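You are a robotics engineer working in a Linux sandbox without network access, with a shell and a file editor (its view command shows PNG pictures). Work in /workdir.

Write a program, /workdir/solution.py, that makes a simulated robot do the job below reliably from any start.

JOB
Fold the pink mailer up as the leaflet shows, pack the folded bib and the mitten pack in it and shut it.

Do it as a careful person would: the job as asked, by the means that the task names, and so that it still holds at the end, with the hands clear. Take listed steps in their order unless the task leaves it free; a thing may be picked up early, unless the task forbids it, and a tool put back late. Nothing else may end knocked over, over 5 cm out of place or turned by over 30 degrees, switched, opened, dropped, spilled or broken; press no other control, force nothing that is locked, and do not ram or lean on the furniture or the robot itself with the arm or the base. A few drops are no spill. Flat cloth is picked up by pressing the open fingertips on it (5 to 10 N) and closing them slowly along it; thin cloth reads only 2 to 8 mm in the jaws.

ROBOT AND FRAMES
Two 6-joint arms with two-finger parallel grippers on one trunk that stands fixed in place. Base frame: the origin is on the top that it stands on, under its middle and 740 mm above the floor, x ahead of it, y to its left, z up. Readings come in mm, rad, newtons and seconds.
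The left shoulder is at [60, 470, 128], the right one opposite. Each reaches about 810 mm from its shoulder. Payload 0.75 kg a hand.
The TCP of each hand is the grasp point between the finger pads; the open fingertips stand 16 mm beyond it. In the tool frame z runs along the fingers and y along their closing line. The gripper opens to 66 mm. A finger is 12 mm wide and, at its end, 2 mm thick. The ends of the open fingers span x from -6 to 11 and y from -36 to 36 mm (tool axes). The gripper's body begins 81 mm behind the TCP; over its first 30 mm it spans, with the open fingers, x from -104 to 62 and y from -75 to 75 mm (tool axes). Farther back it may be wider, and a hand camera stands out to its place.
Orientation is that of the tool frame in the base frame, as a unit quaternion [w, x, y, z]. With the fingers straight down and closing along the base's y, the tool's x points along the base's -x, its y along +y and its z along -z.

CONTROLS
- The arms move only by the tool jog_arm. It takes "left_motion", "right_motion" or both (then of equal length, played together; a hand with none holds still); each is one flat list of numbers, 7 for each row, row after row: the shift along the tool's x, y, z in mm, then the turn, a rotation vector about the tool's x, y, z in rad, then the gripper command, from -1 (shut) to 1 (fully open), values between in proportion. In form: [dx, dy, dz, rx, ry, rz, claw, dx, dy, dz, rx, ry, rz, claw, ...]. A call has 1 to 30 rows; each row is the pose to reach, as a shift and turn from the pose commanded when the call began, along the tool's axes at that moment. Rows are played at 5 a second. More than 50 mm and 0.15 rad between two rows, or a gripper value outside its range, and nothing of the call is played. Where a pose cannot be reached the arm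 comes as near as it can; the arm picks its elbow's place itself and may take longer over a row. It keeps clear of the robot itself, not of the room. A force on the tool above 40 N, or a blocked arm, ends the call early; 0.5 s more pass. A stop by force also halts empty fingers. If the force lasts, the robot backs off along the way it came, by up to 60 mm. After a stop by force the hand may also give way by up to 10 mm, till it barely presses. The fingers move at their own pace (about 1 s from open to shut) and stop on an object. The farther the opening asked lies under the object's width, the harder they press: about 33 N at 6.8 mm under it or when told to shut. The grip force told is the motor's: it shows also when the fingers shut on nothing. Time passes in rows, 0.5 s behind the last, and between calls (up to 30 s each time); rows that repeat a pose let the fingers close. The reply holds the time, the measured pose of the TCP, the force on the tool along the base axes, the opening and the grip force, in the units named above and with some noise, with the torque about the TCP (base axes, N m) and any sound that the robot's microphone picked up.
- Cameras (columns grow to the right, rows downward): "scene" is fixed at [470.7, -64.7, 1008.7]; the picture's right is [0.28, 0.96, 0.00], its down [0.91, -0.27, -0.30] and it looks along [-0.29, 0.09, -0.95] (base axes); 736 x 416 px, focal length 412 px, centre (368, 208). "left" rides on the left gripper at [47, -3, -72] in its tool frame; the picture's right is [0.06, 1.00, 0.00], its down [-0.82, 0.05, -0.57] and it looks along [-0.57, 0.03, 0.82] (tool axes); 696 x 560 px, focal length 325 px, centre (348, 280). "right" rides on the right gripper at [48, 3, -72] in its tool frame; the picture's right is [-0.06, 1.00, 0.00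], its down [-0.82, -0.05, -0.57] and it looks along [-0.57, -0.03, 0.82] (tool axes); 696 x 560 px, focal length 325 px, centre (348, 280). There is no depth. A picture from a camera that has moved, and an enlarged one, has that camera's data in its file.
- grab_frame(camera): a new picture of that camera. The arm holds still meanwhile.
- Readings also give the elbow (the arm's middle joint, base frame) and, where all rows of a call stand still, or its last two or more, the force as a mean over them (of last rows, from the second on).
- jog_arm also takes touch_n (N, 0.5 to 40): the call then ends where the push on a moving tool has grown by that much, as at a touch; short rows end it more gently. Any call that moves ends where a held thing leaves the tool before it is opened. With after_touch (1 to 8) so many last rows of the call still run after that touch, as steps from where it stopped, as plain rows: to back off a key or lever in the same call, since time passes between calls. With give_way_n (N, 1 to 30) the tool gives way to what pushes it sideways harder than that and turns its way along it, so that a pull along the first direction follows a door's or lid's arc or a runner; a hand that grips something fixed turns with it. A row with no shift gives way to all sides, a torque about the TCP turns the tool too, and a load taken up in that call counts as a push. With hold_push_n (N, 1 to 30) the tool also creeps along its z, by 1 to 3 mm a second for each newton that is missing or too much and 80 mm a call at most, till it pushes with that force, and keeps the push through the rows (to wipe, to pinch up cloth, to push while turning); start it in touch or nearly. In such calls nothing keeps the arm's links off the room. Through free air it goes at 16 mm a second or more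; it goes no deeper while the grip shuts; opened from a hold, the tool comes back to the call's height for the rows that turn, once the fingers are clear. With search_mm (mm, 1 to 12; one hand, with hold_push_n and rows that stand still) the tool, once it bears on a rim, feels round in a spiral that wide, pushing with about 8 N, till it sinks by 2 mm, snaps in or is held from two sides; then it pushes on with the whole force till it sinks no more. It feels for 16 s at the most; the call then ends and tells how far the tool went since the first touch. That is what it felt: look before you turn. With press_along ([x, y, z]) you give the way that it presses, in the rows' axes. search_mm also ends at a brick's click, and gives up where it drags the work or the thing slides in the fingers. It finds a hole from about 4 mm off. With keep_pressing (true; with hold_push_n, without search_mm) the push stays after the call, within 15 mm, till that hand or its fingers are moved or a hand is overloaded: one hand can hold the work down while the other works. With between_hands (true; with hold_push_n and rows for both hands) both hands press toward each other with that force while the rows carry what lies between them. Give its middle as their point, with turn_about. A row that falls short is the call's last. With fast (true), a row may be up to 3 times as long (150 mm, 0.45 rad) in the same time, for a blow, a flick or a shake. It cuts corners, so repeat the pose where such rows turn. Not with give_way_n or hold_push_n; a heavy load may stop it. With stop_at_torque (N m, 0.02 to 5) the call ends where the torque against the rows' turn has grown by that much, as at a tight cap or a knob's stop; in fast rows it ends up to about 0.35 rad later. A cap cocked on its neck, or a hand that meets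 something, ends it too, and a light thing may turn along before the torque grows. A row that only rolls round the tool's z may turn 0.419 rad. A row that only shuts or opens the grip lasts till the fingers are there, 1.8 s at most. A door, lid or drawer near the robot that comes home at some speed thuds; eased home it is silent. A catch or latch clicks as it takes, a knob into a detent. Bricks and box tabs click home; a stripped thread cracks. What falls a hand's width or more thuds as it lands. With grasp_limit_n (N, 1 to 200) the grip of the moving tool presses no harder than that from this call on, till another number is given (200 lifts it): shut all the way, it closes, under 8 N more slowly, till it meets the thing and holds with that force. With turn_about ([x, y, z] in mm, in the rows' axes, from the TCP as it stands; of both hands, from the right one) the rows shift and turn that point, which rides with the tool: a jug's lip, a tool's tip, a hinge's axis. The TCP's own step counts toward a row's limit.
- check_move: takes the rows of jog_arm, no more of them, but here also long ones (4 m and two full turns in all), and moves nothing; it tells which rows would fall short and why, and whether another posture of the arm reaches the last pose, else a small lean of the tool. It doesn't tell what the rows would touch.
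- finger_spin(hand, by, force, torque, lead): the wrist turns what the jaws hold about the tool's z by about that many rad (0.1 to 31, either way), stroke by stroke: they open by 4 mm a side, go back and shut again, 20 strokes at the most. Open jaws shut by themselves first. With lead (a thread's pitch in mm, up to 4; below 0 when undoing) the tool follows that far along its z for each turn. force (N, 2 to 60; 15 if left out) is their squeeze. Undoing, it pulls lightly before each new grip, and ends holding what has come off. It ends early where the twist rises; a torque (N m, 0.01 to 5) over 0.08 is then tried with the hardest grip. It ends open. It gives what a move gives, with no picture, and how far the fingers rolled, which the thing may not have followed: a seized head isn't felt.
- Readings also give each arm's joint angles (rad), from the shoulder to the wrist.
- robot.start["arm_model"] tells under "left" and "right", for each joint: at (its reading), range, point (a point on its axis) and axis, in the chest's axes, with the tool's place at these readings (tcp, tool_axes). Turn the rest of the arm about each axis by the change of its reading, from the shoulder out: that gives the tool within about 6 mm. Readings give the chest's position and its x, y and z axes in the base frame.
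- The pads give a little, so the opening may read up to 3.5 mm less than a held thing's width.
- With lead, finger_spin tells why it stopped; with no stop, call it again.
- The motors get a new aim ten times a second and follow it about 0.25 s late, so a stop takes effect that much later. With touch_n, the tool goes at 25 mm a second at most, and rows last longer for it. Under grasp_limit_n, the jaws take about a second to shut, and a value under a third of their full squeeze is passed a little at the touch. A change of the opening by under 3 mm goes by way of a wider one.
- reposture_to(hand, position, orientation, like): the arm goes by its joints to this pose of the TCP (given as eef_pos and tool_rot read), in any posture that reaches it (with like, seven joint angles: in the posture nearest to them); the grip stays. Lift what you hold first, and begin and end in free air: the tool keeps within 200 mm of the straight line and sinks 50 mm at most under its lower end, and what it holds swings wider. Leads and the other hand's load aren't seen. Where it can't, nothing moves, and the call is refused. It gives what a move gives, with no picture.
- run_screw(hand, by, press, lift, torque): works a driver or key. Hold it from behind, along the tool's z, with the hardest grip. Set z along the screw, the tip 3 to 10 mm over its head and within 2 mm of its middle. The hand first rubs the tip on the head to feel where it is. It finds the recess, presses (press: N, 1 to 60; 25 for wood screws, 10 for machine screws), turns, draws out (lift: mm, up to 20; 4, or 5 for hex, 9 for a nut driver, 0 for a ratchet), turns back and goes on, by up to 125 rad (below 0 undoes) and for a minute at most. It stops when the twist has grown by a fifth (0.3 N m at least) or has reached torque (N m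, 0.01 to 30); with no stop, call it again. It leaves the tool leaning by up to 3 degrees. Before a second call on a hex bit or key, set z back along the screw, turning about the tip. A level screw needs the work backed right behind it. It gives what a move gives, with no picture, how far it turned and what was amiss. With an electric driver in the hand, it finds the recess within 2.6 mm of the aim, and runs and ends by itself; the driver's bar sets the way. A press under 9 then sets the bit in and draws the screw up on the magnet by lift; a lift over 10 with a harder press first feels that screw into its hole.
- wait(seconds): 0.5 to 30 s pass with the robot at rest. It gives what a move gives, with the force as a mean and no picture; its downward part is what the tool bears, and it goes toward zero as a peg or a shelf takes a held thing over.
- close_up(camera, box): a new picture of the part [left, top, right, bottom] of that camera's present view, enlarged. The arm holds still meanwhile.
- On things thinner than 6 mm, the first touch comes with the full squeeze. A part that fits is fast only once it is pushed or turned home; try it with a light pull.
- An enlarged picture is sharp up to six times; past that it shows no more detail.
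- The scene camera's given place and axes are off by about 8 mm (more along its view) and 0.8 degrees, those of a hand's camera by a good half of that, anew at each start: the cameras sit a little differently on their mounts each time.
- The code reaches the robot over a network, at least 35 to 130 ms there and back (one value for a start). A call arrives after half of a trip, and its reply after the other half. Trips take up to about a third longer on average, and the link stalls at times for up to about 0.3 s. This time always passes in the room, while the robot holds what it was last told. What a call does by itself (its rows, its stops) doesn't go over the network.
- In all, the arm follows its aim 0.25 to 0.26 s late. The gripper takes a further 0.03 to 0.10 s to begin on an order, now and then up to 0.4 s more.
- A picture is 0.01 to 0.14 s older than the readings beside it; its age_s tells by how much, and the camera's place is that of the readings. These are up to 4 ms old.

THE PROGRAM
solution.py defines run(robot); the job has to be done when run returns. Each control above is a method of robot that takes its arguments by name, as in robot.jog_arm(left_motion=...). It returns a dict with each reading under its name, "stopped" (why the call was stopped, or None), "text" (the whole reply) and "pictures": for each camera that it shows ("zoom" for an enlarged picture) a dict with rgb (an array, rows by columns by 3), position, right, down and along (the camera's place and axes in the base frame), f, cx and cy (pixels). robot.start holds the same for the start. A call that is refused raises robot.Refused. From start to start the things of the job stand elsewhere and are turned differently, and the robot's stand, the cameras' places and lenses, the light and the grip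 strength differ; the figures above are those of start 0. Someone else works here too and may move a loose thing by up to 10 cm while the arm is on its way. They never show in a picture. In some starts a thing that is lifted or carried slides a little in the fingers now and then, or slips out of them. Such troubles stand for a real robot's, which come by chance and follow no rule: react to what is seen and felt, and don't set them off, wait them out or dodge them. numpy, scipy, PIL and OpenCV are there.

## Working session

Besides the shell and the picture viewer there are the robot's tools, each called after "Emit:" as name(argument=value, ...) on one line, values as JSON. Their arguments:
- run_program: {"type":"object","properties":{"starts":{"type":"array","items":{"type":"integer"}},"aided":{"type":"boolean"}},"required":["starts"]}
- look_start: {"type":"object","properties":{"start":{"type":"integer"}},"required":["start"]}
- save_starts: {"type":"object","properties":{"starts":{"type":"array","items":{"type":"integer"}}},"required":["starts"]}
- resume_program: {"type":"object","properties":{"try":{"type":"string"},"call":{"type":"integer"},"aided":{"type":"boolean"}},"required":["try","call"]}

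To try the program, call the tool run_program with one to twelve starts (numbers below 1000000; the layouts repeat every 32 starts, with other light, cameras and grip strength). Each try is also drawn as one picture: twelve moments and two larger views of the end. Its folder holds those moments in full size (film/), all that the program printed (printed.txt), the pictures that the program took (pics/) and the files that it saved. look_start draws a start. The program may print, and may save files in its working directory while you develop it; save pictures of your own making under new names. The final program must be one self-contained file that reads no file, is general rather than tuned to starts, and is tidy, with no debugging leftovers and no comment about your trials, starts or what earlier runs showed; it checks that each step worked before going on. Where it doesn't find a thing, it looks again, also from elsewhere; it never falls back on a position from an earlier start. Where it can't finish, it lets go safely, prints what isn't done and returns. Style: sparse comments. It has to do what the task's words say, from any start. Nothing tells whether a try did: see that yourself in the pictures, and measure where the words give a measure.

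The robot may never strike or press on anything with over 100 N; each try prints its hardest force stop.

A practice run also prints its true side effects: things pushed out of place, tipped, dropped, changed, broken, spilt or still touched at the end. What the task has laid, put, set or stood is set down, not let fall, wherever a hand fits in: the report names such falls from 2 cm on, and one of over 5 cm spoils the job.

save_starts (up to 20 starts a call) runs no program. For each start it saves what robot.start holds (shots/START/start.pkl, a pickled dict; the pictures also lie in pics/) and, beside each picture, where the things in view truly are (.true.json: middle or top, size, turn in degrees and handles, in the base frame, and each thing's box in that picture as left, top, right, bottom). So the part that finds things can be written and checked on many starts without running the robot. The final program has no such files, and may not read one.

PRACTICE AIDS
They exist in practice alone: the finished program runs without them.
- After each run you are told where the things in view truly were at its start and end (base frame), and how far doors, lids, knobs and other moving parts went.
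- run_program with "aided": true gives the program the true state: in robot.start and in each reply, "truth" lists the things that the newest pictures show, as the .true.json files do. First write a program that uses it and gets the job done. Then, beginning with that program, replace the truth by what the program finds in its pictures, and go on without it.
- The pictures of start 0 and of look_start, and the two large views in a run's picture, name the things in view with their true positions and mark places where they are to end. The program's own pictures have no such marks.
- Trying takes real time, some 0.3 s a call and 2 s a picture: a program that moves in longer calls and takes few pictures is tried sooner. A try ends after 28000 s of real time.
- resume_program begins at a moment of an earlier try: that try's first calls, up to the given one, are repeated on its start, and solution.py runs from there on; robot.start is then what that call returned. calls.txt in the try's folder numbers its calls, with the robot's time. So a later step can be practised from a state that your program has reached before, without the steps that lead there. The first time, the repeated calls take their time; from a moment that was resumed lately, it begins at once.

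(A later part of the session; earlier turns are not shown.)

```bash
cd /workdir; cat src/e_card.py src/e_look.py
```

```text
# ---------------------------------------------------------------- the mailer

HINGE, SKIN = 1.3, 1.2  # height of the creases' axes and half the card's thickness


def both_sides(half):
    return half + [(x, -y) for x, y in half[::-1]]


PACKS = {"bib": vec(100, 52, 18), "mitten pack": vec(85, 50, 18)}
ENDS = {1: "front", -1: "back"}
BASE = both_sides([(-54, 88.3), (54, 88.3)])
WALL = both_sides([(54, 85), (117, 85)])
EAR = [(57.7, 85), (57.7, 131), (61.6, 135), (99.2, 135), (113.5, 110), (115, 85)]
OUTER = [(-55.5, 88.3), (-55.5, 151.2), (55.5, 151.2), (55.5, 88.3)]
TOP = [(-51, 151.2), (-51, 158.1), (51, 158.1), (51, 151.2)]
INNER = [(-51, 158.1), (-48.3, 219.7), (48.3, 219.7), (51, 158.1)]
LID = both_sides([(116.7, 77), (222.5, 77)])
WING = [(120, 77.2), (125, 95), (140.4, 113.8), (164.8, 131.5), (197, 131.7), (216.5, 77.2)]
FLAP = both_sides([(222.5, 73), (262, 72), (276, 63), (279.7, 52)])


def crease_x(x, angle):
    c, s = cosd(angle), sind(angle)
    return vec((c, 0, -s, x - c * x + s * HINGE), (0, 1, 0, 0), (s, 0, c, HINGE - s * x - c * HINGE), (0, 0, 0, 1))


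def crease_y(y, angle):
    c, s = cosd(angle), sind(angle)
    return vec((1, 0, 0, 0), (0, c, -s, y - c * y + s * HINGE), (0, s, c, HINGE - s * y - c * HINGE), (0, 0, 0, 1))


def wall(angle):
    return crease_x(54, angle)


def ear(wall_angle, angle):
    return wall(wall_angle) @ crease_y(84.9, angle)


def mirror(end, side):
    return np.diag([end, side, 1, 1.0])


def panels(angles):
    """Pose and outline of every panel in the mailer's axes, each named as its crease is."""
    lid = mirror(-1, 1) @ wall(angles["back"]) @ crease_x(116.7, angles["lid"])
    found = {"base": (np.eye(4), BASE), "lid": (lid, LID), "flap": (lid @ crease_x(222.5, angles["flap"]), FLAP)}
    for end, name in ENDS.items():
        found[name] = mirror(end, 1) @ wall(angles[name]), WALL
    for hand, side in SIDE.items():
        for end, name in ENDS.items():
            found[f"{hand} {name} ear"] = mirror(end, side) @ ear(angles[name], angles[f"{hand} {name} ear"]), EAR
        found[f"{hand} wing"] = lid @ mirror(1, side) @ crease_y(77.2, angles[f"{hand} wing"]), WING
        T = mirror(1, side)
        for name, outline in (("outer", OUTER), ("top", TOP), ("inner", INNER)):
            T = T @ crease_y(outline[0][1], angles[f"{hand} {name}"])
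            found[f"{hand} {name}"] = T, outline
    return found


def inside(outline, points):
    corners = np.array(outline, "f4")
    return np.array([cv2.pointPolygonTest(corners, (float(x), float(y)), False) >= 0 for x, y in points[:, :2]])


def fingertip(R, point, finger=NO_PUSH, opening=66):
    """Pose with the inner edge of one fingertip at a point: that of the finger lying toward a direction."""
    return pose(R, vec(*point) - R[:, 1] * np.sign(R[:, 1] @ finger) * (opening + 1.2) / 2)


def hull(near, far, step=12):
    """Points on a tapering block between two rectangles (x0, x1, y0, y1, z)."""
    sizes = np.maximum(abs(np.diff(near))[:3], abs(np.diff(far))[:3])[::2]
    u, v, w = np.meshgrid(*[np.linspace(0, 1, int(size / step) + 2) for size in (*sizes, near[4] - far[4])])
    u, v, w = (t[(u % 1 == 0) | (v % 1 == 0) | (w % 1 == 0)] for t in (u, v, w))
    x0, x1, y0, y1, z = np.outer(near, 1 - w) + np.outer(far, w)
    return np.c_[x0 + u * (x1 - x0), y0 + v * (y1 - y0), z]


JAW = np.r_[hull((-5.5, 5.5, 0, 2, 0), (-34.5, 25.5, 5, 30, -70)), hull((-34, 26, 5, 30, -77), (-33, 28, 0, 36, -98))]
BODY = np.concatenate([hull((*box, front), (*box, back)) for *box, front, back in (
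    (-31, 26, -75, 75, -98, -128), (27, 60, -22, 22, -82, -128), (-107, -30, -30, 30, -117, -159),
    (-41, 36, -38, 38, -128, -232))])


def hand_points(T, opening):
    jaw = JAW + (0, opening / 2, 0)
    return apply(T, np.r_[jaw, jaw * (1, -1, 1), BODY])


def park(job, *hands):
    for hand in sorted(hands, key=lambda hand: job.rig[hand].aim[4] < 0):
        arm = job.rig[hand]
        if abs(arm.aim - parked(arm)).max() > 0.02:
            travel(job, hand, arm.tip_at(parked(arm)), 66)


def card_points(job):
    clouds = []
    for T, outline in panels(job.angles).values():
        (x0, y0), (x1, y1) = np.min(outline, 0), np.max(outline, 0)
        points = hull((x0, x1, y0, y1, HINGE), (x0, x1, y0, y1, HINGE), 7)
        clouds.append(apply(job.base @ T, points[inside(outline, points)]))
    return np.concatenate(clouds)


def things_points(job):
    clouds = [card_points(job)]
    for name, T in job.packs.items():
        x, y, z = PACKS[name] / 2
        clouds.append(apply(T, hull((-x, x, -y, y, 2 * z), (-x, x, -y, y, 2 * z))))
    return np.concatenate(clouds)


def fixture_gap(P):
    """Distance of points from the robot's post and the feet of its arms."""
    gaps = [np.maximum(np.hypot(P[:, 0] - x, abs(P[:, 1]) - y) - radius, P[:, 2] - top) for x, y, radius, top in (
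        (0, 0, 22, 2000), (0, 0, 50, 105), (60, 470, 104, 18), (60, 470, 62, 190))]
    return np.min(gaps)


def travel(job, hand, T, opening, then=(), wide=False):
    """Take a hand to a pose through free air, round the things, the robot's post and the other hand."""
    arm, other = job.rig[hand], job.rig[HANDS[hand == "left"]]
    obstacles = cKDTree(np.r_[things_points(job), hand_points(other.tip, other.opening)])

    def clearance(q, sink=0):
        P = np.concatenate([hand_points(arm.tip_at(q), w) for w in {round(arm.opening), opening}]) - sink * Z
        return min(obstacles.query(P, distance_upper_bound=25)[0].min(), fixture_gap(P), P[:, 2].min() - 2, 22)

    def along(a, b):
        count = int(abs(b - a) @ (0.5, 0.5, 0.5, 0.2, 0.25, 0.1) * 60) + 2
        sinks = (0, min(50, 12 * abs(b - a).max() ** 2)) if a[4] * b[4] < 0.05 else (0,)  # the hand may sink while its wrist turns over
        return min(clearance(a + (b - a) * t, sink) for t in np.linspace(0, 1, count) for sink in sinks)

    def aside(q, out, up):
        q, miss = arm.solve(pose(p=(0, out * arm.side, up)) @ arm.tip_at(q), q)
        return [q] if miss < 1 else []

    def detours():
        if not wide:
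            yield []
        for shift in ((0, 50), (60, 50), (0, 120), (90, 110), (0, 220), (160, 170))[5 * wide:]:
            first, last = aside(start, *shift), aside(goal, *shift)
            yield from (first, last, first + last)[2 * wide:]

    start, goal = arm.aim, arm.posture(T, then)
    enough, best = min(clearance(start), clearance(goal), 16) - 2, (-np.inf, None)
    for detour in detours():
        way = [start, *detour, goal]
        best = max(best, (min(map(along, way, way[1:])), way), key=lambda option: option[0])
        if best[0] >= enough:
            break
    if best[0] < max(enough, 5): note(job.rig, "TIGHT", hand, np.r_[best[0], enough])
    try:
        for q in best[1][1:]:
            job.rig.swing({hand: q}, {hand: grip_for(opening)})
    except (job.robot.Refused, Blocked):
        if wide:
            raise Failed(f"the {hand} arm finds no way")
        travel(job, hand, T, opening, then, wide=True)


CLAMP, MID_CLAMP = pose(leaning(90, 25), (54, -30, 32)), pose(leaning(90, 20), (54, 12, 34))
CLAMP_PUSH = -7 * Z


class Corner:
    """The mailer's axes mirrored so that the chosen end lies at +x and the chosen hand's side at +y."""

    def __init__(self, job, hand, end=1):
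        self.job, self.rig, self.hand, self.end = job, job.rig, hand, end
        self.other = HANDS[hand == "left"]
        self.mirror, self.flip = mirror(end, SIDE[hand]), mirror(1, end * SIDE[hand])

    def world(self, T):
        return self.job.base @ self.mirror @ T @ self.flip

    def local(self, T):
        return self.mirror @ inv(self.job.base) @ T @ self.flip

    def step(self, T, push=NO_PUSH, opening=None, base=None):
        axes = (self.job.base if base is None else base) @ self.mirror
        return Step(axes @ T @ self.flip, axes[:3, :3] @ push, None if opening is None else grip_for(opening))

    def axis(self, direction):
        return (self.job.base @ self.mirror)[:3, :3] @ direction

    def both(self, speed, paths, hold=1):
        if not self.rig.move(speed, hold, **paths):
            raise Failed("a hand met something")

    def move(self, speed, *steps, hand=None, hold=1):
        self.both(speed, {hand or self.hand: [s if isinstance(s, Step) else self.step(s) for s in steps]}, hold)

    def go(self, T, opening, then=(), hand=None):
        then = [step.T if isinstance(step, Step) else self.world(step) for step in then]
        travel(self.job, hand or self.hand, self.world(T), opening, then)

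    @property
    def seat(self):
        return self.local(self.rig[self.other].target)

    def pinch(self, hand):
        if not 1 < self.rig.grip(hand, 0) < 4.5:
            raise Failed(f"the {hand} hand missed the card")

    def hold(self, R, x, y, force):
        """The other hand presses the card onto the table."""
        T = pose(R, (x, y, 3.5))
        self.go(T @ back(25), 0, [T], hand=self.other)
        self.move(110, T @ back(14), hand=self.other)
        self.move(40, T, self.step(T, -force * Z), hand=self.other)

    def let_go(self):
        self.move(110, self.seat, self.seat @ back(25), hand=self.other)

    def above(self, seat):
        """Clear of the front wall, and of the tuck flap once that hangs over the tray."""
        T = seat @ back(50)
        return pose(rot(Y, 14 * (self.job.angles["flap"] > 20)) @ T[:3, :3], T[:3, 3])

    def clamp(self, stand, seat=CLAMP):
        """The other hand grips the front wall, draws the mailer to a place and presses it onto the table."""
        self.go(self.above(seat), 44, [seat], hand=self.other)
        self.move(80, seat, hand=self.other)
        self.pinch(self.other); note(self.rig, "clamped", self.other)
        self.job.base, self.job.angles["front"] = stand, 90
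        self.move(60, seat, self.step(seat, CLAMP_PUSH), hand=self.other)

    def unclamp(self):
        self.move(60, self.seat, hand=self.other)
        self.rig.grip(self.other, 40)
        self.move(110, self.above(self.seat), hand=self.other)
        self.job.angles["front"] = 86


# ---------------------------------------------------------------- seeing the mailer

CREASES = [name for name in panels(defaultdict(float)) if name != "base"]
LAYERS = {name: vec(*[[(x, y, HINGE + z, 1) for x, y in outline] for z in (-SKIN, 0, SKIN)])
          for name, (_, outline) in panels(defaultdict(float)).items()}
MIDDLES = {name: layers[1].mean(0) for name, layers in LAYERS.items()}
STATE = ["x", "y", "yaw"] + CREASES
STEPS = vec(4, 4, 2, *[4 if name in ("back", "lid") else 8 for name in CREASES])
LEAST = vec(*[-2 if name.split()[-1] in ("front", "back", "outer", "top", "inner") else -np.inf for name in STATE])
# The creases of each part, and the angles to try them from.
PARTS = {"front": (["front"], [0, 20, 40, 60, 84]), "back": (["back", "lid"], [(a, 0) for a in (0, 20, 40, 60, 82)]),
         "flap": (["flap"], [0, 30, 58]),
         "lid": (["lid", "flap"], [(0, 58), (20, 62), (35, 68), (50, 68), (62, 68), (62, 110), (75, 103), (80, 50), (90, 90)]),
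         **{f"{hand} {part}": ([f"{hand} {part}"], [-10, 15, 40, 65, 92])
            for hand in HANDS for part in ("front ear", "back ear", "wing")},
         **{f"{hand} side": ([f"{hand} {part}" for part in ("outer", "top", "inner")],
                             [(0, 0, 0), (0, 0, 25), (20, 0, 0), (45, 0, 0), (48, 45, 10), (48, 54, 40), (48, 46, 64), (90, 86, 94)])
            for hand in HANDS}}


def climb(score, x, steps, rounds):
    """Raise a score by trying ever smaller steps."""
    x, best = np.array(x, float), score(x)
    for scale in 0.5 ** np.arange(rounds):
        for _ in range(8):
            before = best
            for step in steps * scale:
                for trial in (x + step, x - step):
                    value = score(trial)
                    if value > best:
                        x, best = trial, value
                        break
            if best < before + 0.05:
                break
    return x, best


class Evidence:
    """What a picture tells, pixel by pixel, for the card's faces and for its dashed cut edges."""

    def __init__(self, picture, camera, middle, grain):
        per_mm = picture["f"] / apply(inv(camera), middle)[2]
        scale = 1 / (per_mm * grain)
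        lens = vec((picture["f"], 0, picture["cx"] - 0.5 / scale), (0, picture["f"], picture["cy"] - 0.5 / scale), (0, 0, 1 / scale))
        self.eye, self.projection, self.area = camera[:3, 3], lens @ inv(camera)[:3], grain ** 2 / 100

        rgb = cv2.GaussianBlur(picture["rgb"].astype("f4"), (0, 0), 0.8)
        pink = np.clip((magenta(rgb) / (rgb.sum(2) + 40) - 0.035) / 0.04, 0, 1)
        light = np.percentile(rgb[..., 0][pink > 0.5], 90) if pink.max() > 0.5 else 200
        ground = ((rgb[..., 0] - rgb[..., 2]) / (rgb.sum(2) + 40) > 0.11) | (rgb[..., 1] > 0.55 * light)
        grey, window = picture["rgb"][..., 1].astype("f4"), np.ones((max(3, int(4 * per_mm) | 1),) * 2)
        spots = [cv2.blur(cv2.morphologyEx(grey, kind, window), window.shape) for kind in (cv2.MORPH_TOPHAT, cv2.MORPH_BLACKHAT)]
        dashed = np.clip((np.minimum(*spots) / light - 0.025) / 0.06, 0, 1) * cv2.dilate(pink, window, iterations=2)
        face = (pink - (1 - pink) * ground) * (1 - dashed)
        self.face, dashed = (cv2.resize(v.astype("f4"), None, fx=scale, fy=scale, interpolation=cv2.INTER_AREA) for v in (face, dashed))
        self.edge = 3 * cv2.GaussianBlur(dashed, (0, 0), 1.0)

    def outlines(self, x):
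        """Each panel's distance, and the pixels of its far face, its middle and its near face."""
        base = flat(*x[:3])
        for name, (T, _) in panels(dict(zip(CREASES, x[3:]))).items():
            T = base @ T
            uv, way = LAYERS[name] @ (self.projection @ T).T, self.eye - T[:3] @ MIDDLES[name]
            yield way @ way, (uv[..., :2] / uv[..., 2:])[::1 if way @ T[:3, 2] > 0 else -1]

    def draw(self, x):
        """The mailer's faces as 1 and its cut edges as 2."""
        canvas = np.zeros(self.face.shape, "u1")
        for _, layers in sorted(self.outlines(x), key=lambda part: -part[0]):
            for value, polygon in zip((2, 2, 1), (layers * 8 + 0.5).astype("i4")):
                cv2.fillPoly(canvas, [polygon], value, shift=3)
        return canvas

    def score(self, x, edges=1):
        """The area in square centimetres that bears out such a mailer, less that which speaks against it."""
        canvas = self.draw(x)
        return self.area * (cv2.copyTo(self.face, canvas).sum() + edges * cv2.copyTo(self.edge, canvas & 2).sum())

    def agreement(self, x):
        """Pink under the mailer, against that with the pink beside it and the ground at its rim."""
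        covered, window = np.minimum(self.draw(x), 1), np.ones((25, 25))
        pink, rim = self.face > 0.5, covered > cv2.erode(covered, window)
        return (pink * covered).sum() / ((pink * cv2.dilate(covered, window)).sum() + (rim & (self.face < -0.5)).sum() + 1)

    def steps(self, x, free):
        """Changes of each free number alone, and with the creases making up for it in the picture."""
        def corners(x):
            return np.concatenate([layers[1] for _, layers in self.outlines(x)]).ravel()

        plain, coupled = np.diag(STEPS)[free], []
        J = vec(*[corners(x + step) - corners(x) for step in plain]).T
        for i in range(len(free)):
            rest = [k for k in range(3, len(free)) if k != i]
            made_up = np.linalg.solve(J[:, rest].T @ J[:, rest] + 6 * np.eye(len(rest)), J[:, rest].T @ J[:, i])
            if np.linalg.norm(made_up) > 0.2:
                coupled.append(plain[i] - made_up @ plain[rest])
        return vec(*plain, *coupled)


def fit_mailer(picture, camera, expected, doubts, held):
    """Pose and crease angles as listed in STATE, and the share of the seen area that bears them out."""
    coarse, fine = (Evidence(picture, camera, (*expected[:2], 30), grain) for grain in (2.0, 1.0))
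    loose = {name for part in doubts for name in PARTS[part][0]}
    loose.update(*[PARTS[end][0] for end in ENDS.values() if expected[STATE.index(end)] > 20])
    free = [i for i, name in enumerate(STATE) if i < 3 or name in loose]

    def judged(evidence, edges=1):
        def score(x):
            off = ((x - expected) / STEPS) ** 2
            return evidence.score(x, edges) - 0.6 * np.log1p(off / 1.7).sum() - 0.5 * held * off[:3].sum() - 99 * (x < LEAST).any()
        return score

    shifts = np.zeros((5, len(STATE)))
    shifts[:, :3] = vec((20, 0, 0), (0, 20, 0), (0, 0, 8), (14, 0, 6), (14, 0, -6)) @ rot(Z, expected[2]).T
    x, _ = climb(judged(coarse, 0), expected, shifts, 5)
    x, best = climb(judged(coarse), x, coarse.steps(x, free), 2)
    for part in doubts:
        own = [STATE.index(name) for name in PARTS[part][0]]
        for angles in PARTS[part][1]:
            trial = x.copy()
            trial[own] = angles
            if abs(trial - x).max() > 12 and judged(coarse)(trial) > best - 25:
                x, best = max((x, best), climb(judged(coarse), trial, np.diag(STEPS)[own], 2), key=lambda fit: fit[1])
    x, _ = climb(judged(fine), x, fine.steps(x, free), 4)
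    return x, fine.agreement(x)


def look(job, *doubts, hand=None):
    """Bring up to date the mailer's pose and the angles of the given parts; tells how far it has moved."""
    before, held = job.base, any(arm.push.any() for arm in job.rig.arms.values())
    expected = np.r_[before[:2, 3], yaw_of(before), [job.angles[name] for name in CREASES]]
    for margin in (30, 60, 60, 160):
        x, agreement = fit_mailer(*(job.view(hand) if hand else job.close_view(margin)), expected, doubts, held or bool(hand))
        settled = (abs(x - expected)[:3] < (8, 8, 4)).all() and (held or agreement > 0.9)
        expected[:3], job.base = x[:3], before if hand else flat(*x[:3])
        if settled:
            break
    job.angles.update(zip(CREASES, x[3:])); looked(job, before, expected, doubts, agreement)
    return apart(before, job.base)[0]
```

```bash
cd /workdir; cat src/f_fold.py; cat dev/dbg.py dev/x1.py dev/mk.sh dev/lg.sh
```

```text
# ---------------------------------------------------------------- folding

STANDING = 15  # from this angle on, the fingers get round the ear of a wall without help


def pry(c, x, edge, length, lift):
    """Lift a flat flap by pushing on its edge toward its crease and carrying that edge upward."""
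    arm, holder = c.rig[c.hand], c.rig[c.other]

    def at(y, z):
        return fingertip(leaning(-90, 20, 90), (x, y, z), -Z)

    def braced(step, force):
        return {c.hand: [step], c.other: [Step(held.T, held.push + force * c.axis(Y))]}

    held = Step(holder.target, holder.push)
    c.go(at(edge + 12, 25), 66)
    c.move(40, at(edge + 8, 7), c.step(at(edge + 6, 1.5), -3 * Z), c.step(at(edge + 2, 1.5), vec(0, -3, -4)))
    c.both(15, braced(c.step(at(edge, 1.5), vec(0, -12, -4)), 3))
    c.both(15, braced(c.step(at(edge - 1, 1), -13 * Y), 5))
    start = c.local(arm.tip)[:3, 3] - at(0, 0)[:3, 3]
    note(c.rig, "pry", c.hand, start)

    def arc(a):
        out = vec(0, cosd(a), sind(a))
        return c.step(at(*(start + length * (out - Y))[1:]), -13 * out)

    c.move(15, arc(0), arc(6), hold=0)
    c.move(35, *[arc(a) for a in np.linspace(6, lift, 6)])
    note(c.rig, "pried", c.hand)
    c.job.robot.wait(seconds=1.5)
    end = c.local(arm.target)
    c.both(50, braced(c.step(end), 0))
    c.move(70, pose(p=(0, 10, 5)) @ end, pose(p=(0, edge + 12 - start[1] + length * (1 - cosd(lift)), 5)) @ end)


def ear_grip(angle, bend=None, skew=23, spot=(87, 104)):
    """Fingers on an ear from its free end; it bends as its wall turns, which keeps the hand off the table."""
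    bend = np.interp(angle, (0, 45, 90, 120, 155), (41, 35, 5, -12, -32)) if bend is None else bend
    return ear(angle, bend) @ pose(frame((-sind(skew), -cosd(skew), 0), -X), (*spot, HINGE))


def turning(c, base, angle):
    return c.step(ear_grip(angle), -np.interp(angle, (0, 90, 150), (2, 3, 8)) * Z, base=base)


def under_ear(y, z):
    return fingertip(ear_grip(0, skew=0)[:3, :3], (80, y, z), -Z, 36)


def ear_way(c, stand):
    return [c.world(under_ear(156, 26)), c.world(ear_grip(0)), *[turning(c, stand, a).T for a in (0, 75, 155)]]


def pinch_ear(c, stand, lifted=None):
    """Pass a finger under a raised ear and shut; the other hand may lift the blank for that."""
    first, *then = ear_way(c, stand)
    travel(c.job, c.hand, first, 36, then)
    if lifted:
        c.move(60, lifted[0], hand=c.other)
    c.move(50, under_ear(150, 6), under_ear(145, 4.5))
    c.move(35, under_ear(118, 4.5), ear_grip(0))
    if lifted:
        c.move(50, *lifted[1:], hand=c.other)
    c.pinch(c.hand); note(c.rig, "pinched", c.hand)


def pinch_standing_ear(c, stand):
    grip = ear_grip(c.job.angles[ENDS[c.end]])
    c.go(grip @ back(55), 44, [grip, turning(c, stand, 75), turning(c, stand, 155)])
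    c.move(60, grip)
    c.pinch(c.hand); note(c.rig, "pinched standing", c.hand)


def roll_wall(c, stand):
    """With an ear in the fingers: draw the mailer to a place, overfold the wall and set it upright."""
    job, start, top = c.job, c.job.base, 152 if c.end > 0 else 155
    angle = job.angles[ENDS[c.end]] * (job.angles[ENDS[c.end]] >= STANDING)
    c.move(60, *[turning(c, blend(start, stand, t), angle) for t in (0.25, 0.5, 0.75, 1)])
    job.base, job.angles[ENDS[c.end]], job.angles[f"{c.hand} {ENDS[c.end]} ear"] = stand, 86, 0
    c.move(60, *[turning(c, stand, a) for a in np.linspace(angle + 10, top, 15)], hold=20)
    if c.end < 0:  # this crease has to bear the lid, and sets better when held
        job.robot.wait(seconds=30)
    note(c.rig, "rolled", c.hand)
    c.move(60, *[turning(c, stand, a) for a in np.linspace(top, 90, 7)])
    c.move(40, ear_grip(90))
    c.rig.grip(c.hand, 30)
    c.move(80, ear_grip(90) @ back(60))


def fold_ear(c):
    """One finger sweeps an ear round its crease, then both squeeze it against its wall."""
    panel, R = wall(c.job.angles[ENDS[c.end]]), frame((-sind(27), -cosd(27), 0), -X)

    def at(y, depth):
        return fingertip(wall(90)[:3, :3] @ R, (apply(panel, (79, y, depth))[0], y, 26), -X)

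    def straddle(opening):
        return wall(max(87, c.job.angles[ENDS[c.end]])) @ pose(R, (84, 64, opening / 2 + 0.5))

    # Pushed low and far out, or else the wall gives way and jams the ear on the table.
    sweep = [c.step(at(86.5 + 41 * cosd(a), 41 * sind(a) - 1), -vec(cosd(a), sind(a), 0) * a / 40) for a in range(15, 121, 15)]
    c.go(at(123, -24) @ back(32), 66, [at(123, -24), straddle(11)])
    c.move(70, at(123, -24), at(125, -4))
    c.move(35, *sweep)
    c.move(50, straddle(11))
    c.rig.grip(c.hand, 11)
    c.job.robot.wait(seconds=4)
    note(c.rig, "squeezed", c.hand)
    c.rig.grip(c.hand, 42)
    c.move(50, straddle(44), straddle(44) @ back(35))
    c.move(90, straddle(44) @ back(85))
    c.job.angles[f"{c.hand} {ENDS[c.end]} ear"] = 90


def raise_side(c):
    """The holding hand tips the mailer up so that a finger gets under the side wall and can crease it."""
    def at(y, z, lean):
        return fingertip(leaning(-90, lean, 90), (20, y, z), -Z)

    def arc(a):
        return c.step(at(89.5 + 108 * cosd(a), HINGE + 108 * sind(a), np.interp(a, (25, 90), (58, 25))), vec(0, -sind(a), cosd(a)))

    seat = c.seat
    lifted = crease_y(-220, 2) @ crease_x(-54, 10) @ crease_x(54, -4) @ seat
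    c.go(at(245, 25, 58), 66, [at(200, 6, 58), arc(45), arc(90)])
    c.both(60, {c.hand: [c.step(at(238, 6, 58))], c.other: [c.step(lifted)]})
    note(c.rig, "lifted", c.other)
    c.move(60, at(199, 6, 58))
    c.both(50, {c.hand: [arc(12), arc(20)], c.other: [c.step(seat), c.step(seat, CLAMP_PUSH)]})
    note(c.rig, "under", c.hand)
    c.move(70, *map(arc, range(30, 91, 10)), hold=12)
    note(c.rig, "raised", c.hand)
    c.move(100, *[Step(arc(a).T) for a in (75, 60, 45, 34)], at(250, 50, 45))
    c.job.angles[c.hand + " outer"] = 45
    note(c.rig, "off", c.hand)


def right_back_wall(c):
    """The holding hand goes over to the back ear on its own side and presses it down, which sets that wall upright."""
    def on_ear(angle):
        return mirror(-1, -1) @ wall(angle) @ pose(frame((-cosd(30), 0, -sind(30)), -Z), (90, 84.5, 25))

    c.unclamp()
    c.go(on_ear(81) @ back(50), 34, [on_ear(81), on_ear(91)], hand=c.other)
    c.move(70, on_ear(81), hand=c.other)
    c.pinch(c.other)
    c.move(40, c.step(on_ear(91), CLAMP_PUSH), hand=c.other, hold=3); note(c.rig, "upright", c.other)
    c.job.angles["back"] = 91


def roll_side(c, first, lean):
    """One finger rolls the inner wall over the ears while the other backs the outer wall."""
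    def at(y, z, lean, opening=66, push=(0, 0), finger=-Y):
        return c.step(fingertip(leaning(-90, lean, 90), (17, y, z), finger, opening), vec(0, *push), opening)

    creases, seat = PARTS[c.hand + " side"][0], c.seat
    over = [at(88 - (46 + a / 15) * sind(a), 65 + (46 + a / 15) * cosd(a), 31, push=(-2 * cosd(a), -2 * sind(a)))
            for a in range(15, 91, 15)]
    if sum(c.job.angles[name] for name in creases[1:]) < 60:
        start, *rise = [at(90 + r * cosd(a), HINGE + r * sind(a), 32, push=(-a / 90 * (r < 120), 0))
                        for r, a in ((130, 28), (108, 34), (108, 48), (108, 62), (108, 76), (108, 90))]
    else:  # the wall has been rolled before and has sprung open
        start, *rise = [at(*way, finger=Y) for way in ((175, 46, 64), (127, 23, 64), (117, 32, 62), (104, 38, 48), (91, 37, 35))]
        over = over[-1:]
    hook = [at(35, 52, 24, 64, (0, -2)), at(39, 38, 17, 56, (0, -2)), at(47, 27, 9, 45, (0, -1))]
    # The tabs ride up on the floor before they reach their slots, so the inner finger rises.
    home = [at(56, 22, 3, 35), at(64, 20, 0, 26), at(71, 22, 5, 19), at(76, 23, 6, 13), at(80, 23, 3, 9)]
    c.go(c.local(start.T), 66, rise + over + hook + home)
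    # With the front wall leaning out, its ear props the side wall's top and keeps the tabs high.
    c.both(80, {c.hand: rise, c.other: [c.step(crease_x(54, -lean) @ seat, CLAMP_PUSH)]})
    c.move(45, *over, hold=5); note(c.rig, "over", c.hand)
    c.move(35, *hook, *home, hold=3); note(c.rig, "home", c.hand)
    if c.rig[c.hand].opening > 15:
        c.job.angles.update(zip(creases, (48, 54, 40)))
        c.move(50, at(60, 30, 5, 40), at(42, 60, 28), at(42, 90, 35), at(100, 100, 60))
        raise Failed("the inner wall jammed")
    c.job.angles.update(zip(creases, (90, 86, 94)))
    c.move(40, c.step(seat, CLAMP_PUSH), hand=c.other)
    if first and VARIANT['rb']:
        right_back_wall(c)
    c.rig.grip(c.hand, 0, grasp_limit_n=10); note(c.rig, "pinched", c.hand)
    c.move(60, at(84, 23, 0, 0, (0, -10)), at(84, 14, 0, 0, (0, -22)), hold=5); note(c.rig, "pressed", c.hand)
    c.move(100, at(84, max(c.local(c.rig[c.hand].tip)[2, 3], 4), 0, 0, (0, -6))); note(c.rig, "eased", c.hand)
    c.rig.grip(c.hand, 30, grasp_limit_n=200); note(c.rig, "opened", c.hand)
    c.move(90, at(70, 72, 0, 30), pose(p=(15, 10, 25)) @ c.local(at(70, 72, 0, 30).T)); note(c.rig, "left it", c.hand)


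def seat_side(c):
    """Press on the rolled wall's top till its tabs click into the floor."""
    top = pose(rot(Y, 11) @ leaning(-90, 7, 180), (14, 83, 67))
    c.go(pose(p=30 * Z) @ top, 4, [top])
    c.move(50, top)
    c.move(60, c.step(top, -22 * Z), hold=6); note(c.rig, "seated", c.hand)
    c.move(90, top, pose(p=40 * Z) @ top)


def lid_of(c):
    return wall(c.job.angles["back"]) @ crease_x(116.7, c.job.angles["lid"])


def crease_flap(c, top=104):
    """Pinch the tuck flap by its side and turn it about its crease."""
    def at(angle):
        return lid_of(c) @ crease_x(222.5, angle) @ pose(frame((-sind(15), -cosd(15), 0), -X), (254, 50, HINGE))

    start, rest = c.job.angles["flap"], 0.6 * (top - 10)
    c.go(at(start) @ back(50), 50, [at(start), at(top / 2), at(top)])
    c.move(90, at(start))
    c.pinch(c.hand); note(c.rig, "pinched", c.hand)
    c.move(70, *map(at, np.linspace(start, top, 8)), hold=15); note(c.rig, "turned", c.hand)
    c.move(70, *map(at, np.linspace(top, rest, 4)))
    c.rig.grip(c.hand, 30)
    c.move(100, at(rest) @ back(95))
    c.job.angles["flap"] = rest


def fold_wing(c):
    """One finger sweeps a wing round its crease, then both squeeze it against the lid."""
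    lid, R = lid_of(c), frame((-sind(15), -cosd(15), 0), -X)

    def at(y, depth, push=NO_PUSH):
        return c.step(lid @ fingertip(R, (168, y, depth), Z), lid[:3, :3] @ push)

    def straddle(opening):
        return lid @ pose(R, (168, 50, opening / 2 + 0.5))

    # The lid gives way at first, and comes back as the push turns.
    sweep = [at(121, 12, 1.5 * Z), at(119, 32, 2.5 * Z), at(110, 44, vec(0, -1.5, 2)), at(96, 48, vec(0, -2, 1)),
             at(80, 46, vec(0, -2.5, 0)), at(64, 41, vec(0, -2.5, -1)), at(52, 35, vec(0, -2, -1.5))]
    c.go(c.local(at(121, -22).T) @ back(35), 66, [at(121, -22), straddle(11)])
    c.move(70, at(121, -22), at(121, -4))
    c.move(35, *sweep)
    c.move(50, straddle(11))
    c.rig.grip(c.hand, 11)
    c.job.robot.wait(seconds=4)
    note(c.rig, "squeezed", c.hand)
    c.rig.grip(c.hand, 42)
    c.move(50, straddle(44), straddle(44) @ back(35))
    c.move(90, straddle(44) @ back(85))
    c.job.angles[c.hand + " wing"] = 92


def shut_lid(c):
    """The front finger steers the flap behind the front wall while the rear one drives the lid home."""
    def lid_at(angle):
        return mirror(-1, 1) @ wall(89) @ crease_x(116.7, angle)

    def touch(panel, x, finger, lean, opening, push, off=0):
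        point = apply(panel, (x, -30, -off)) + 2.4 * rot(Y, lean)[:, 2]
        return c.step(fingertip(rot(Y, lean) @ leaning(-90, 28, 180), point, finger, opening), push, opening)

    def on_flap(lid, flap, lean, opening, on_flap=0, on_lid=0, off=0):
        panel = lid_at(lid) @ crease_x(222.5, flap)
        return touch(panel, 260, X, lean, opening, on_flap * panel[:3, 2] + on_lid * lid_at(lid)[:3, 2], off)

    def on_lid(lid, lean, force=0, off=0):
        return touch(lid_at(lid), 182, -X, lean, 46, force * lid_at(lid)[:3, 2], off)

    lid, flap = c.job.angles["lid"] + c.job.angles["back"] - 89, c.job.angles["flap"]
    steer = [on_flap(max(a, lid + 6), max(b, flap + 8), *rest) for a, b, *rest in (
        (8, 60, 5, 64, 1.5), (18, 78, 2, 64, 2), (30, 94, -4, 64, 2.5, 0.5), (38, 106, -4, 52, 3, 2), (46, 114, 4, 46, 3, 3),
        (54, 118, 11, 46, 3, 3), (61, 118, 18, 46, 3, 3), (67, 115, 26, 46, 2.5, 3))]
    press = [on_lid(*way) for way in ((71, 14, 5), (78, 0, 6), (86, -8, 6), (93, -10, 8)) if way[0] > lid or way[0] > 90]
    if lid > 60 and flap > 85:
        start, opening, way = on_lid(lid, 0, off=30), 46, [on_lid(lid, 0)] + press
    else:
        start, opening, way = on_flap(lid, flap, 5, 64, off=22), 64, [on_flap(lid, flap, 5, 64)] + steer + press
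    rim = pose(leaning(90, 45, 90), (0, -85, 65.5))
    c.go(pose(p=(0, -15, 25)) @ rim, 0, [rim], hand=c.other)
    c.move(40, rim, c.step(rim, -16 * Z), hand=c.other); note(c.rig, "rim", c.other)
    c.go(c.local(start.T), opening, way)
    for step in way:
        c.move(40, step); note(c.rig, "steered", c.hand)
        lag = (step.T - c.rig[c.hand].tip)[:3, 3]
        if np.linalg.norm(lag) > 18 and lag @ step.push > 0:
            raise Failed("the lid is caught")
    c.move(40, way[-1], hold=20); note(c.rig, "pressed", c.hand)
    c.move(60, on_lid(93, -10), on_lid(92, -10, off=40))
    c.move(60, rim, pose(p=(0, -15, 25)) @ rim, hand=c.other)
    c.job.angles.update(back=90, lid=90, flap=90)


# ---- development helpers
import pickle, os, collections
np.set_printoptions(precision=1, suppress=True, linewidth=200)
TRUTH = {}
SEEN = set()
def short(n): return n.replace('pink mailer ', '').replace('right ', 'R').replace('left ', 'L').replace(' wall', '').replace('wall ', '').replace(' ', '_')
class Spy:
    def __init__(s, robot): s._r = robot; s.start = robot.start; s.Refused = robot.Refused; s.calls = 0; s.note(robot.start)
    def note(s, r):
        if 'truth' in r:
            SEEN.clear()
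            for t in r['truth']: TRUTH[short(t['name'])] = t; SEEN.add(short(t['name']))
        if r.get('stopped'): print('   STOP', r['stopped'][:150])
        extra = [l[:160] for l in r['text'].split('\n') if l and 'left_eef_pos' in r and not l.startswith(('clock', 'left_', 'right_', 'chest', 'left joints', 'right joints', 'stop'))]
        if extra: print('   TXT', extra)
        return r
    def __getattr__(s, n):
        def f(**k): s.calls += 1; return s.note(getattr(s._r, n)(**k))
        return f
def true_box():
    m = TRUTH['pink_mailer']; return flat(*m['centre'][:2], m['yaw'] - 90)
def angles():
    m = TRUTH.get('pink_mailer')
    if not m: return ''
    return ' '.join(f"{n[:3]}:{fm(TRUTH[n]['centre'],0)},{TRUTH[n]['yaw']:.0f},t{TRUTH[n]['tilt']}" for n in ('folded_bib','mitten_pack') if n in TRUTH) + ' ' + f"B{m['centre'][0]:.0f},{m['centre'][1]:.0f},{m['centre'][2]:.0f} {m['yaw']-90:.0f}° " + (f"t{m['tilt']} " if m['tilt'] else '') + ' '.join(f"{n}={t['now']:.0f}" for n, t in sorted(TRUTH.items()) if abs(t.get('now', 0)) > 0.4)
def fm(v,n=1): return ','.join(f'{x:.{n}f}' for x in np.round(v,n)+0)
def show(rig, tag, box, *hands):
    o = f"#{rig.robot.calls} {tag}"
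    for h in hands:
        a = rig[h]; T = inv(box) @ a.tip; G = inv(box) @ a.target
        o += f" |{h[0]} {fm(G[:3,3],0)} e {fm(T[:3,3]-G[:3,3])} F {fm(box[:3,:3].T@a.force,0)}" + (f" w{a.opening:.1f}" if 0.5<a.opening<65 else '')
    print(o, '|', angles())
def save(rig, name, **more):
    pickle.dump(dict(more, arms=rig.arms if False else {h: {k: v for k, v in vars(a).items()} for h, a in rig.arms.items()}), open(name + '.pkl', 'wb'))
    print('saved', name, 'at call', rig.robot.calls)
def restore(robot, blob):
    d = pickle.loads(blob); rig = Rig.__new__(Rig); rig.robot = robot; rig.reply = robot.start; rig.arms = {}; rig.clicks = 0
    for h, v in d['arms'].items():
        a = Arm.__new__(Arm); vars(a).update(v); rig.arms[h] = a
        q = a.q; a.read(robot.start)
        off = apart(a.tip_at(q), a.tip)[0]; print('  restore', h, round(off,1))
        if off > 6:
            a.grip = -1 if a.opening < 8 else grip_for(a.opening); a.rebase()
    return rig, d
import atexit
LOG = []
_play = Rig.play
def _logged(s, tracks, *a, **k):
    r = _play(s, tracks, *a, **k)
    LOG.append(dict(call=s.robot.calls, moved=list(tracks), reply={k: v for k, v in s.reply.items() if k not in ('pictures', 'text')},
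                    **{h: dict(q=x.q, aim=x.aim, command=x.command, heading=x.heading.copy(), n=len(tracks.get(h, [])), last=[t[0] for t in tracks.get(h, [])[-3:]]) for h, x in s.arms.items()}))
    return r
Rig.play = _logged
def dump_log(): pickle.dump(LOG, open('log.pkl', 'wb'))
JOB = [None]
def note(rig, tag, hand=None, more=None):
    box = JOB[0].base if JOB[0] else np.eye(4)
    o = f"#{rig.robot.calls} {tag}"
    if hand:
        a = rig[hand]; T = inv(box) @ a.tip; G = inv(box) @ a.target
        o += f" {hand[0]} {fm(G[:3,3],0)} e {fm(T[:3,3]-G[:3,3],0)} P {fm(box[:3,:3].T@a.push,0)} F{np.linalg.norm(rig['left'].force):.0f}/{np.linalg.norm(rig['right'].force):.0f}" + (f" w{a.opening:.0f}" if 0.5<a.opening<65 else '')
    if more is not None and tag != 'follow': o += ' ' + fm(more)
    now = angles().split(); print(o, '|', ' '.join(w for w in now if w not in PREV)); PREV[:] = now
PREV = []
def resume(robot):
    quiet()
    robot = Spy(robot); rig, d = restore(robot, BLOB if isinstance(BLOB, bytes) else BLOB[min(BLOB, key=lambda t: abs(t - robot.start['clock']))]); job = Job.__new__(Job); JOB[0] = job
    job.robot, job.rig, job.base, job.bias = robot, rig, d['blank'], d.get('bias'); job.angles = defaultdict(float, d.get('angles', {}))
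    job.packs, job.scene, job.scene_fix, job.lead = {}, None, np.eye(4), 'left'; vars(job).update(d.get('more', {})); return job
def quiet():
    import sys
    if not DRY[0] and os.getcwd() != '/tmp': sys.stdout = open('log.txt', 'w', buffering=1)
def begin(robot):
    quiet()
    job = JOB[0] = Job(Spy(robot)); job.bias = None; return job
def relook(job):
    if 'centre' not in TRUTH.get('pink_mailer', {}): return
    if job.bias is None: job.bias = job.base @ inv(true_box())
    e = inv(job.bias @ true_box()) @ job.base
    if np.linalg.norm(e[:2,3]) > 3 or abs(yaw_of(e)) > 2: print('  relook off', fm(e[:2,3]), round(yaw_of(e),1))
    job.base = job.bias @ true_box()
    for k, v in true_angles().items(): job.angles[k] = v
def tname(k): return {'flap': 'tuck_flap'}.get(k, k.replace('left ', 'R').replace('right ', 'L').replace('wing', 'lid_wing').replace(' ', '_'))
def true_angles(): return {k: TRUTH[tname(k)]['now'] for k in panels(collections.defaultdict(float)) if tname(k) in TRUTH and k != 'base'}
def keep(job, name):
    more = {k: v for k, v in vars(job).items() if k not in ('robot', 'rig', 'base', 'bias', 'angles')}
    if more['scene']: more['scene'] = dict(more['scene'], rgb=np.zeros(more['scene']['rgb'].shape[:2] + (0,), 'u1'))
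    save(job.rig, name, blank=job.base, bias=job.bias, angles=dict(job.angles), more=more)
ASSUME = {}
TOUCH = set()
def EV(k,d): return float(os.environ.get(k,d))

DRY = [False]
AB = {n: ''.join(w[0] for w in n.split()) if ' ' in n else n for n in CREASES}
_fit = fit_mailer; FITS = []
def fit_mailer(*a):
    r = _fit(*a); FITS.append((a, r)); return r
def looked(job, before, expected, doubts, agreement):
    x = FITS[-1][1][0]; o = f"#{job.robot.calls} look x{len(FITS)} {fm(x[:3],0)} ag{agreement:.2f} " + ' '.join(f"{AB[n]}={job.angles[n]:.0f}" for p in doubts for n in PARTS[p][0])
    t = None
    if 'centre' in TRUTH.get('pink_mailer', {}):
        if job.bias is None: job.bias = job.base @ inv(true_box())
        T = job.bias @ true_box(); A = true_angles(); t = np.r_[T[:2, 3], yaw_of(T), [A.get(k, 0) for k in CREASES]]; e = x - t
        if np.hypot(*e[:2]) > 2.5 or abs(e[2]) > 1.5: o += ' ERR ' + fm(e[:3]) + ('' if 'pink_mailer' in SEEN else ' stale')
        o += ''.join(f' !{AB[n]}{x[i+3]:.0f}/{t[i+3]:.0f}' for i, n in enumerate(CREASES) if abs(e[i+3]) > (7 if n in ('front', 'back', 'lid') else 15) and tname(n) in SEEN)
    pickle.dump(dict(fits=FITS, true=t, seen=set(SEEN)), open(f'see{job.robot.calls:03d}.pkl', 'wb')); FITS.clear()
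    now = angles().split(); print(o, '|', ' '.join(w for w in now if w not in PREV)); PREV[:] = now
def begun(job, name, n):
    print(f"== {name} ({n}) call {job.robot.calls} t={job.rig.reply['clock']:.0f}")
    if not DRY[0]:
        import io, contextlib
        with contextlib.redirect_stdout(io.StringIO()): keep(job, f'state{job.robot.calls:03d}')
VARIANT = dict(rb=True, lean=(7, 0))
def pick(job, table):
    m = TRUTH['pink_mailer']; s = min(LAYOUT, key=lambda k: np.hypot(*np.subtract(LAYOUT[k], m['centre'][:2])))
    VARIANT.update(table.get(s, {})); print('start', s, VARIANT)
LAYOUT = {0: (220, 46), 1: (287, -10), 2: (265, 45), 3: (238, 10), 4: (192, -13), 5: (201, 48), 6: (193, -96), 7: (219, -74), 8: (162, 25), 9: (191, -3), 10: (240, -73), 11: (176, -59), 12: (159, -60), 13: (187, 24), 14: (150, 59), 15: (172, 68), 16: (171, -91), 17: (217, 59), 18: (254, 45), 19: (188, 11), 20: (152, -13), 21: (245, -27), 22: (198, -5), 23: (183, -31), 24: (247, -23), 25: (213, 45), 26: (204, 52), 27: (214, -49), 28: (176, -36), 29: (184, -55), 30: (172, 21), 31: (169, 53)}
def run(robot):
    job = begin(robot); A, B, C = dict(rb=True, lean=(7, 0)), dict(rb=False, lean=(7, 6)), dict(rb=False, lean=(0, 0))
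    pick(job, {4: A, 5: A, 7: A, 11: B, 12: B, 17: B, 14: C, 15: C, 16: C})
    main(job)
#!/bin/bash
# mk.sh experiment.py [state.pkl | run_dir:call:name ...]
cd /workdir
cat src/[a-y]_*.py dev/dbg.py > solution.py
e=$1; shift
python3 - "$@" >> solution.py <<'P'
import sys
a=sys.argv[1:]
if a and ':' not in a[0]: print('BLOB =',repr(open(a[0],'rb').read()))
elif a:
    B={}
    for x in a:
        d,n,f=x.split(':'); t=[float(l.split()[1]) for l in open(f'runs/{d}/calls.txt') if l.split()[0]==n][0]
        B[t]=open(f'runs/{d}/{f}.pkl','rb').read(); print('#',x,t); print(x,t,file=sys.stderr)
    print('BLOB =',repr(B))
P
cat $e >> solution.py
python3 -m py_compile solution.py
#!/bin/bash
# lg.sh run [from] [to]
sed -n "/${2:-^}/,/${3:-ZZZZ}/p" /workdir/runs/$1/log.txt | sed -E 's/(fol|mit):[^ ]* ?//g' | cut -c1-170 | grep -v "relook\|clamped\|look | $"
```

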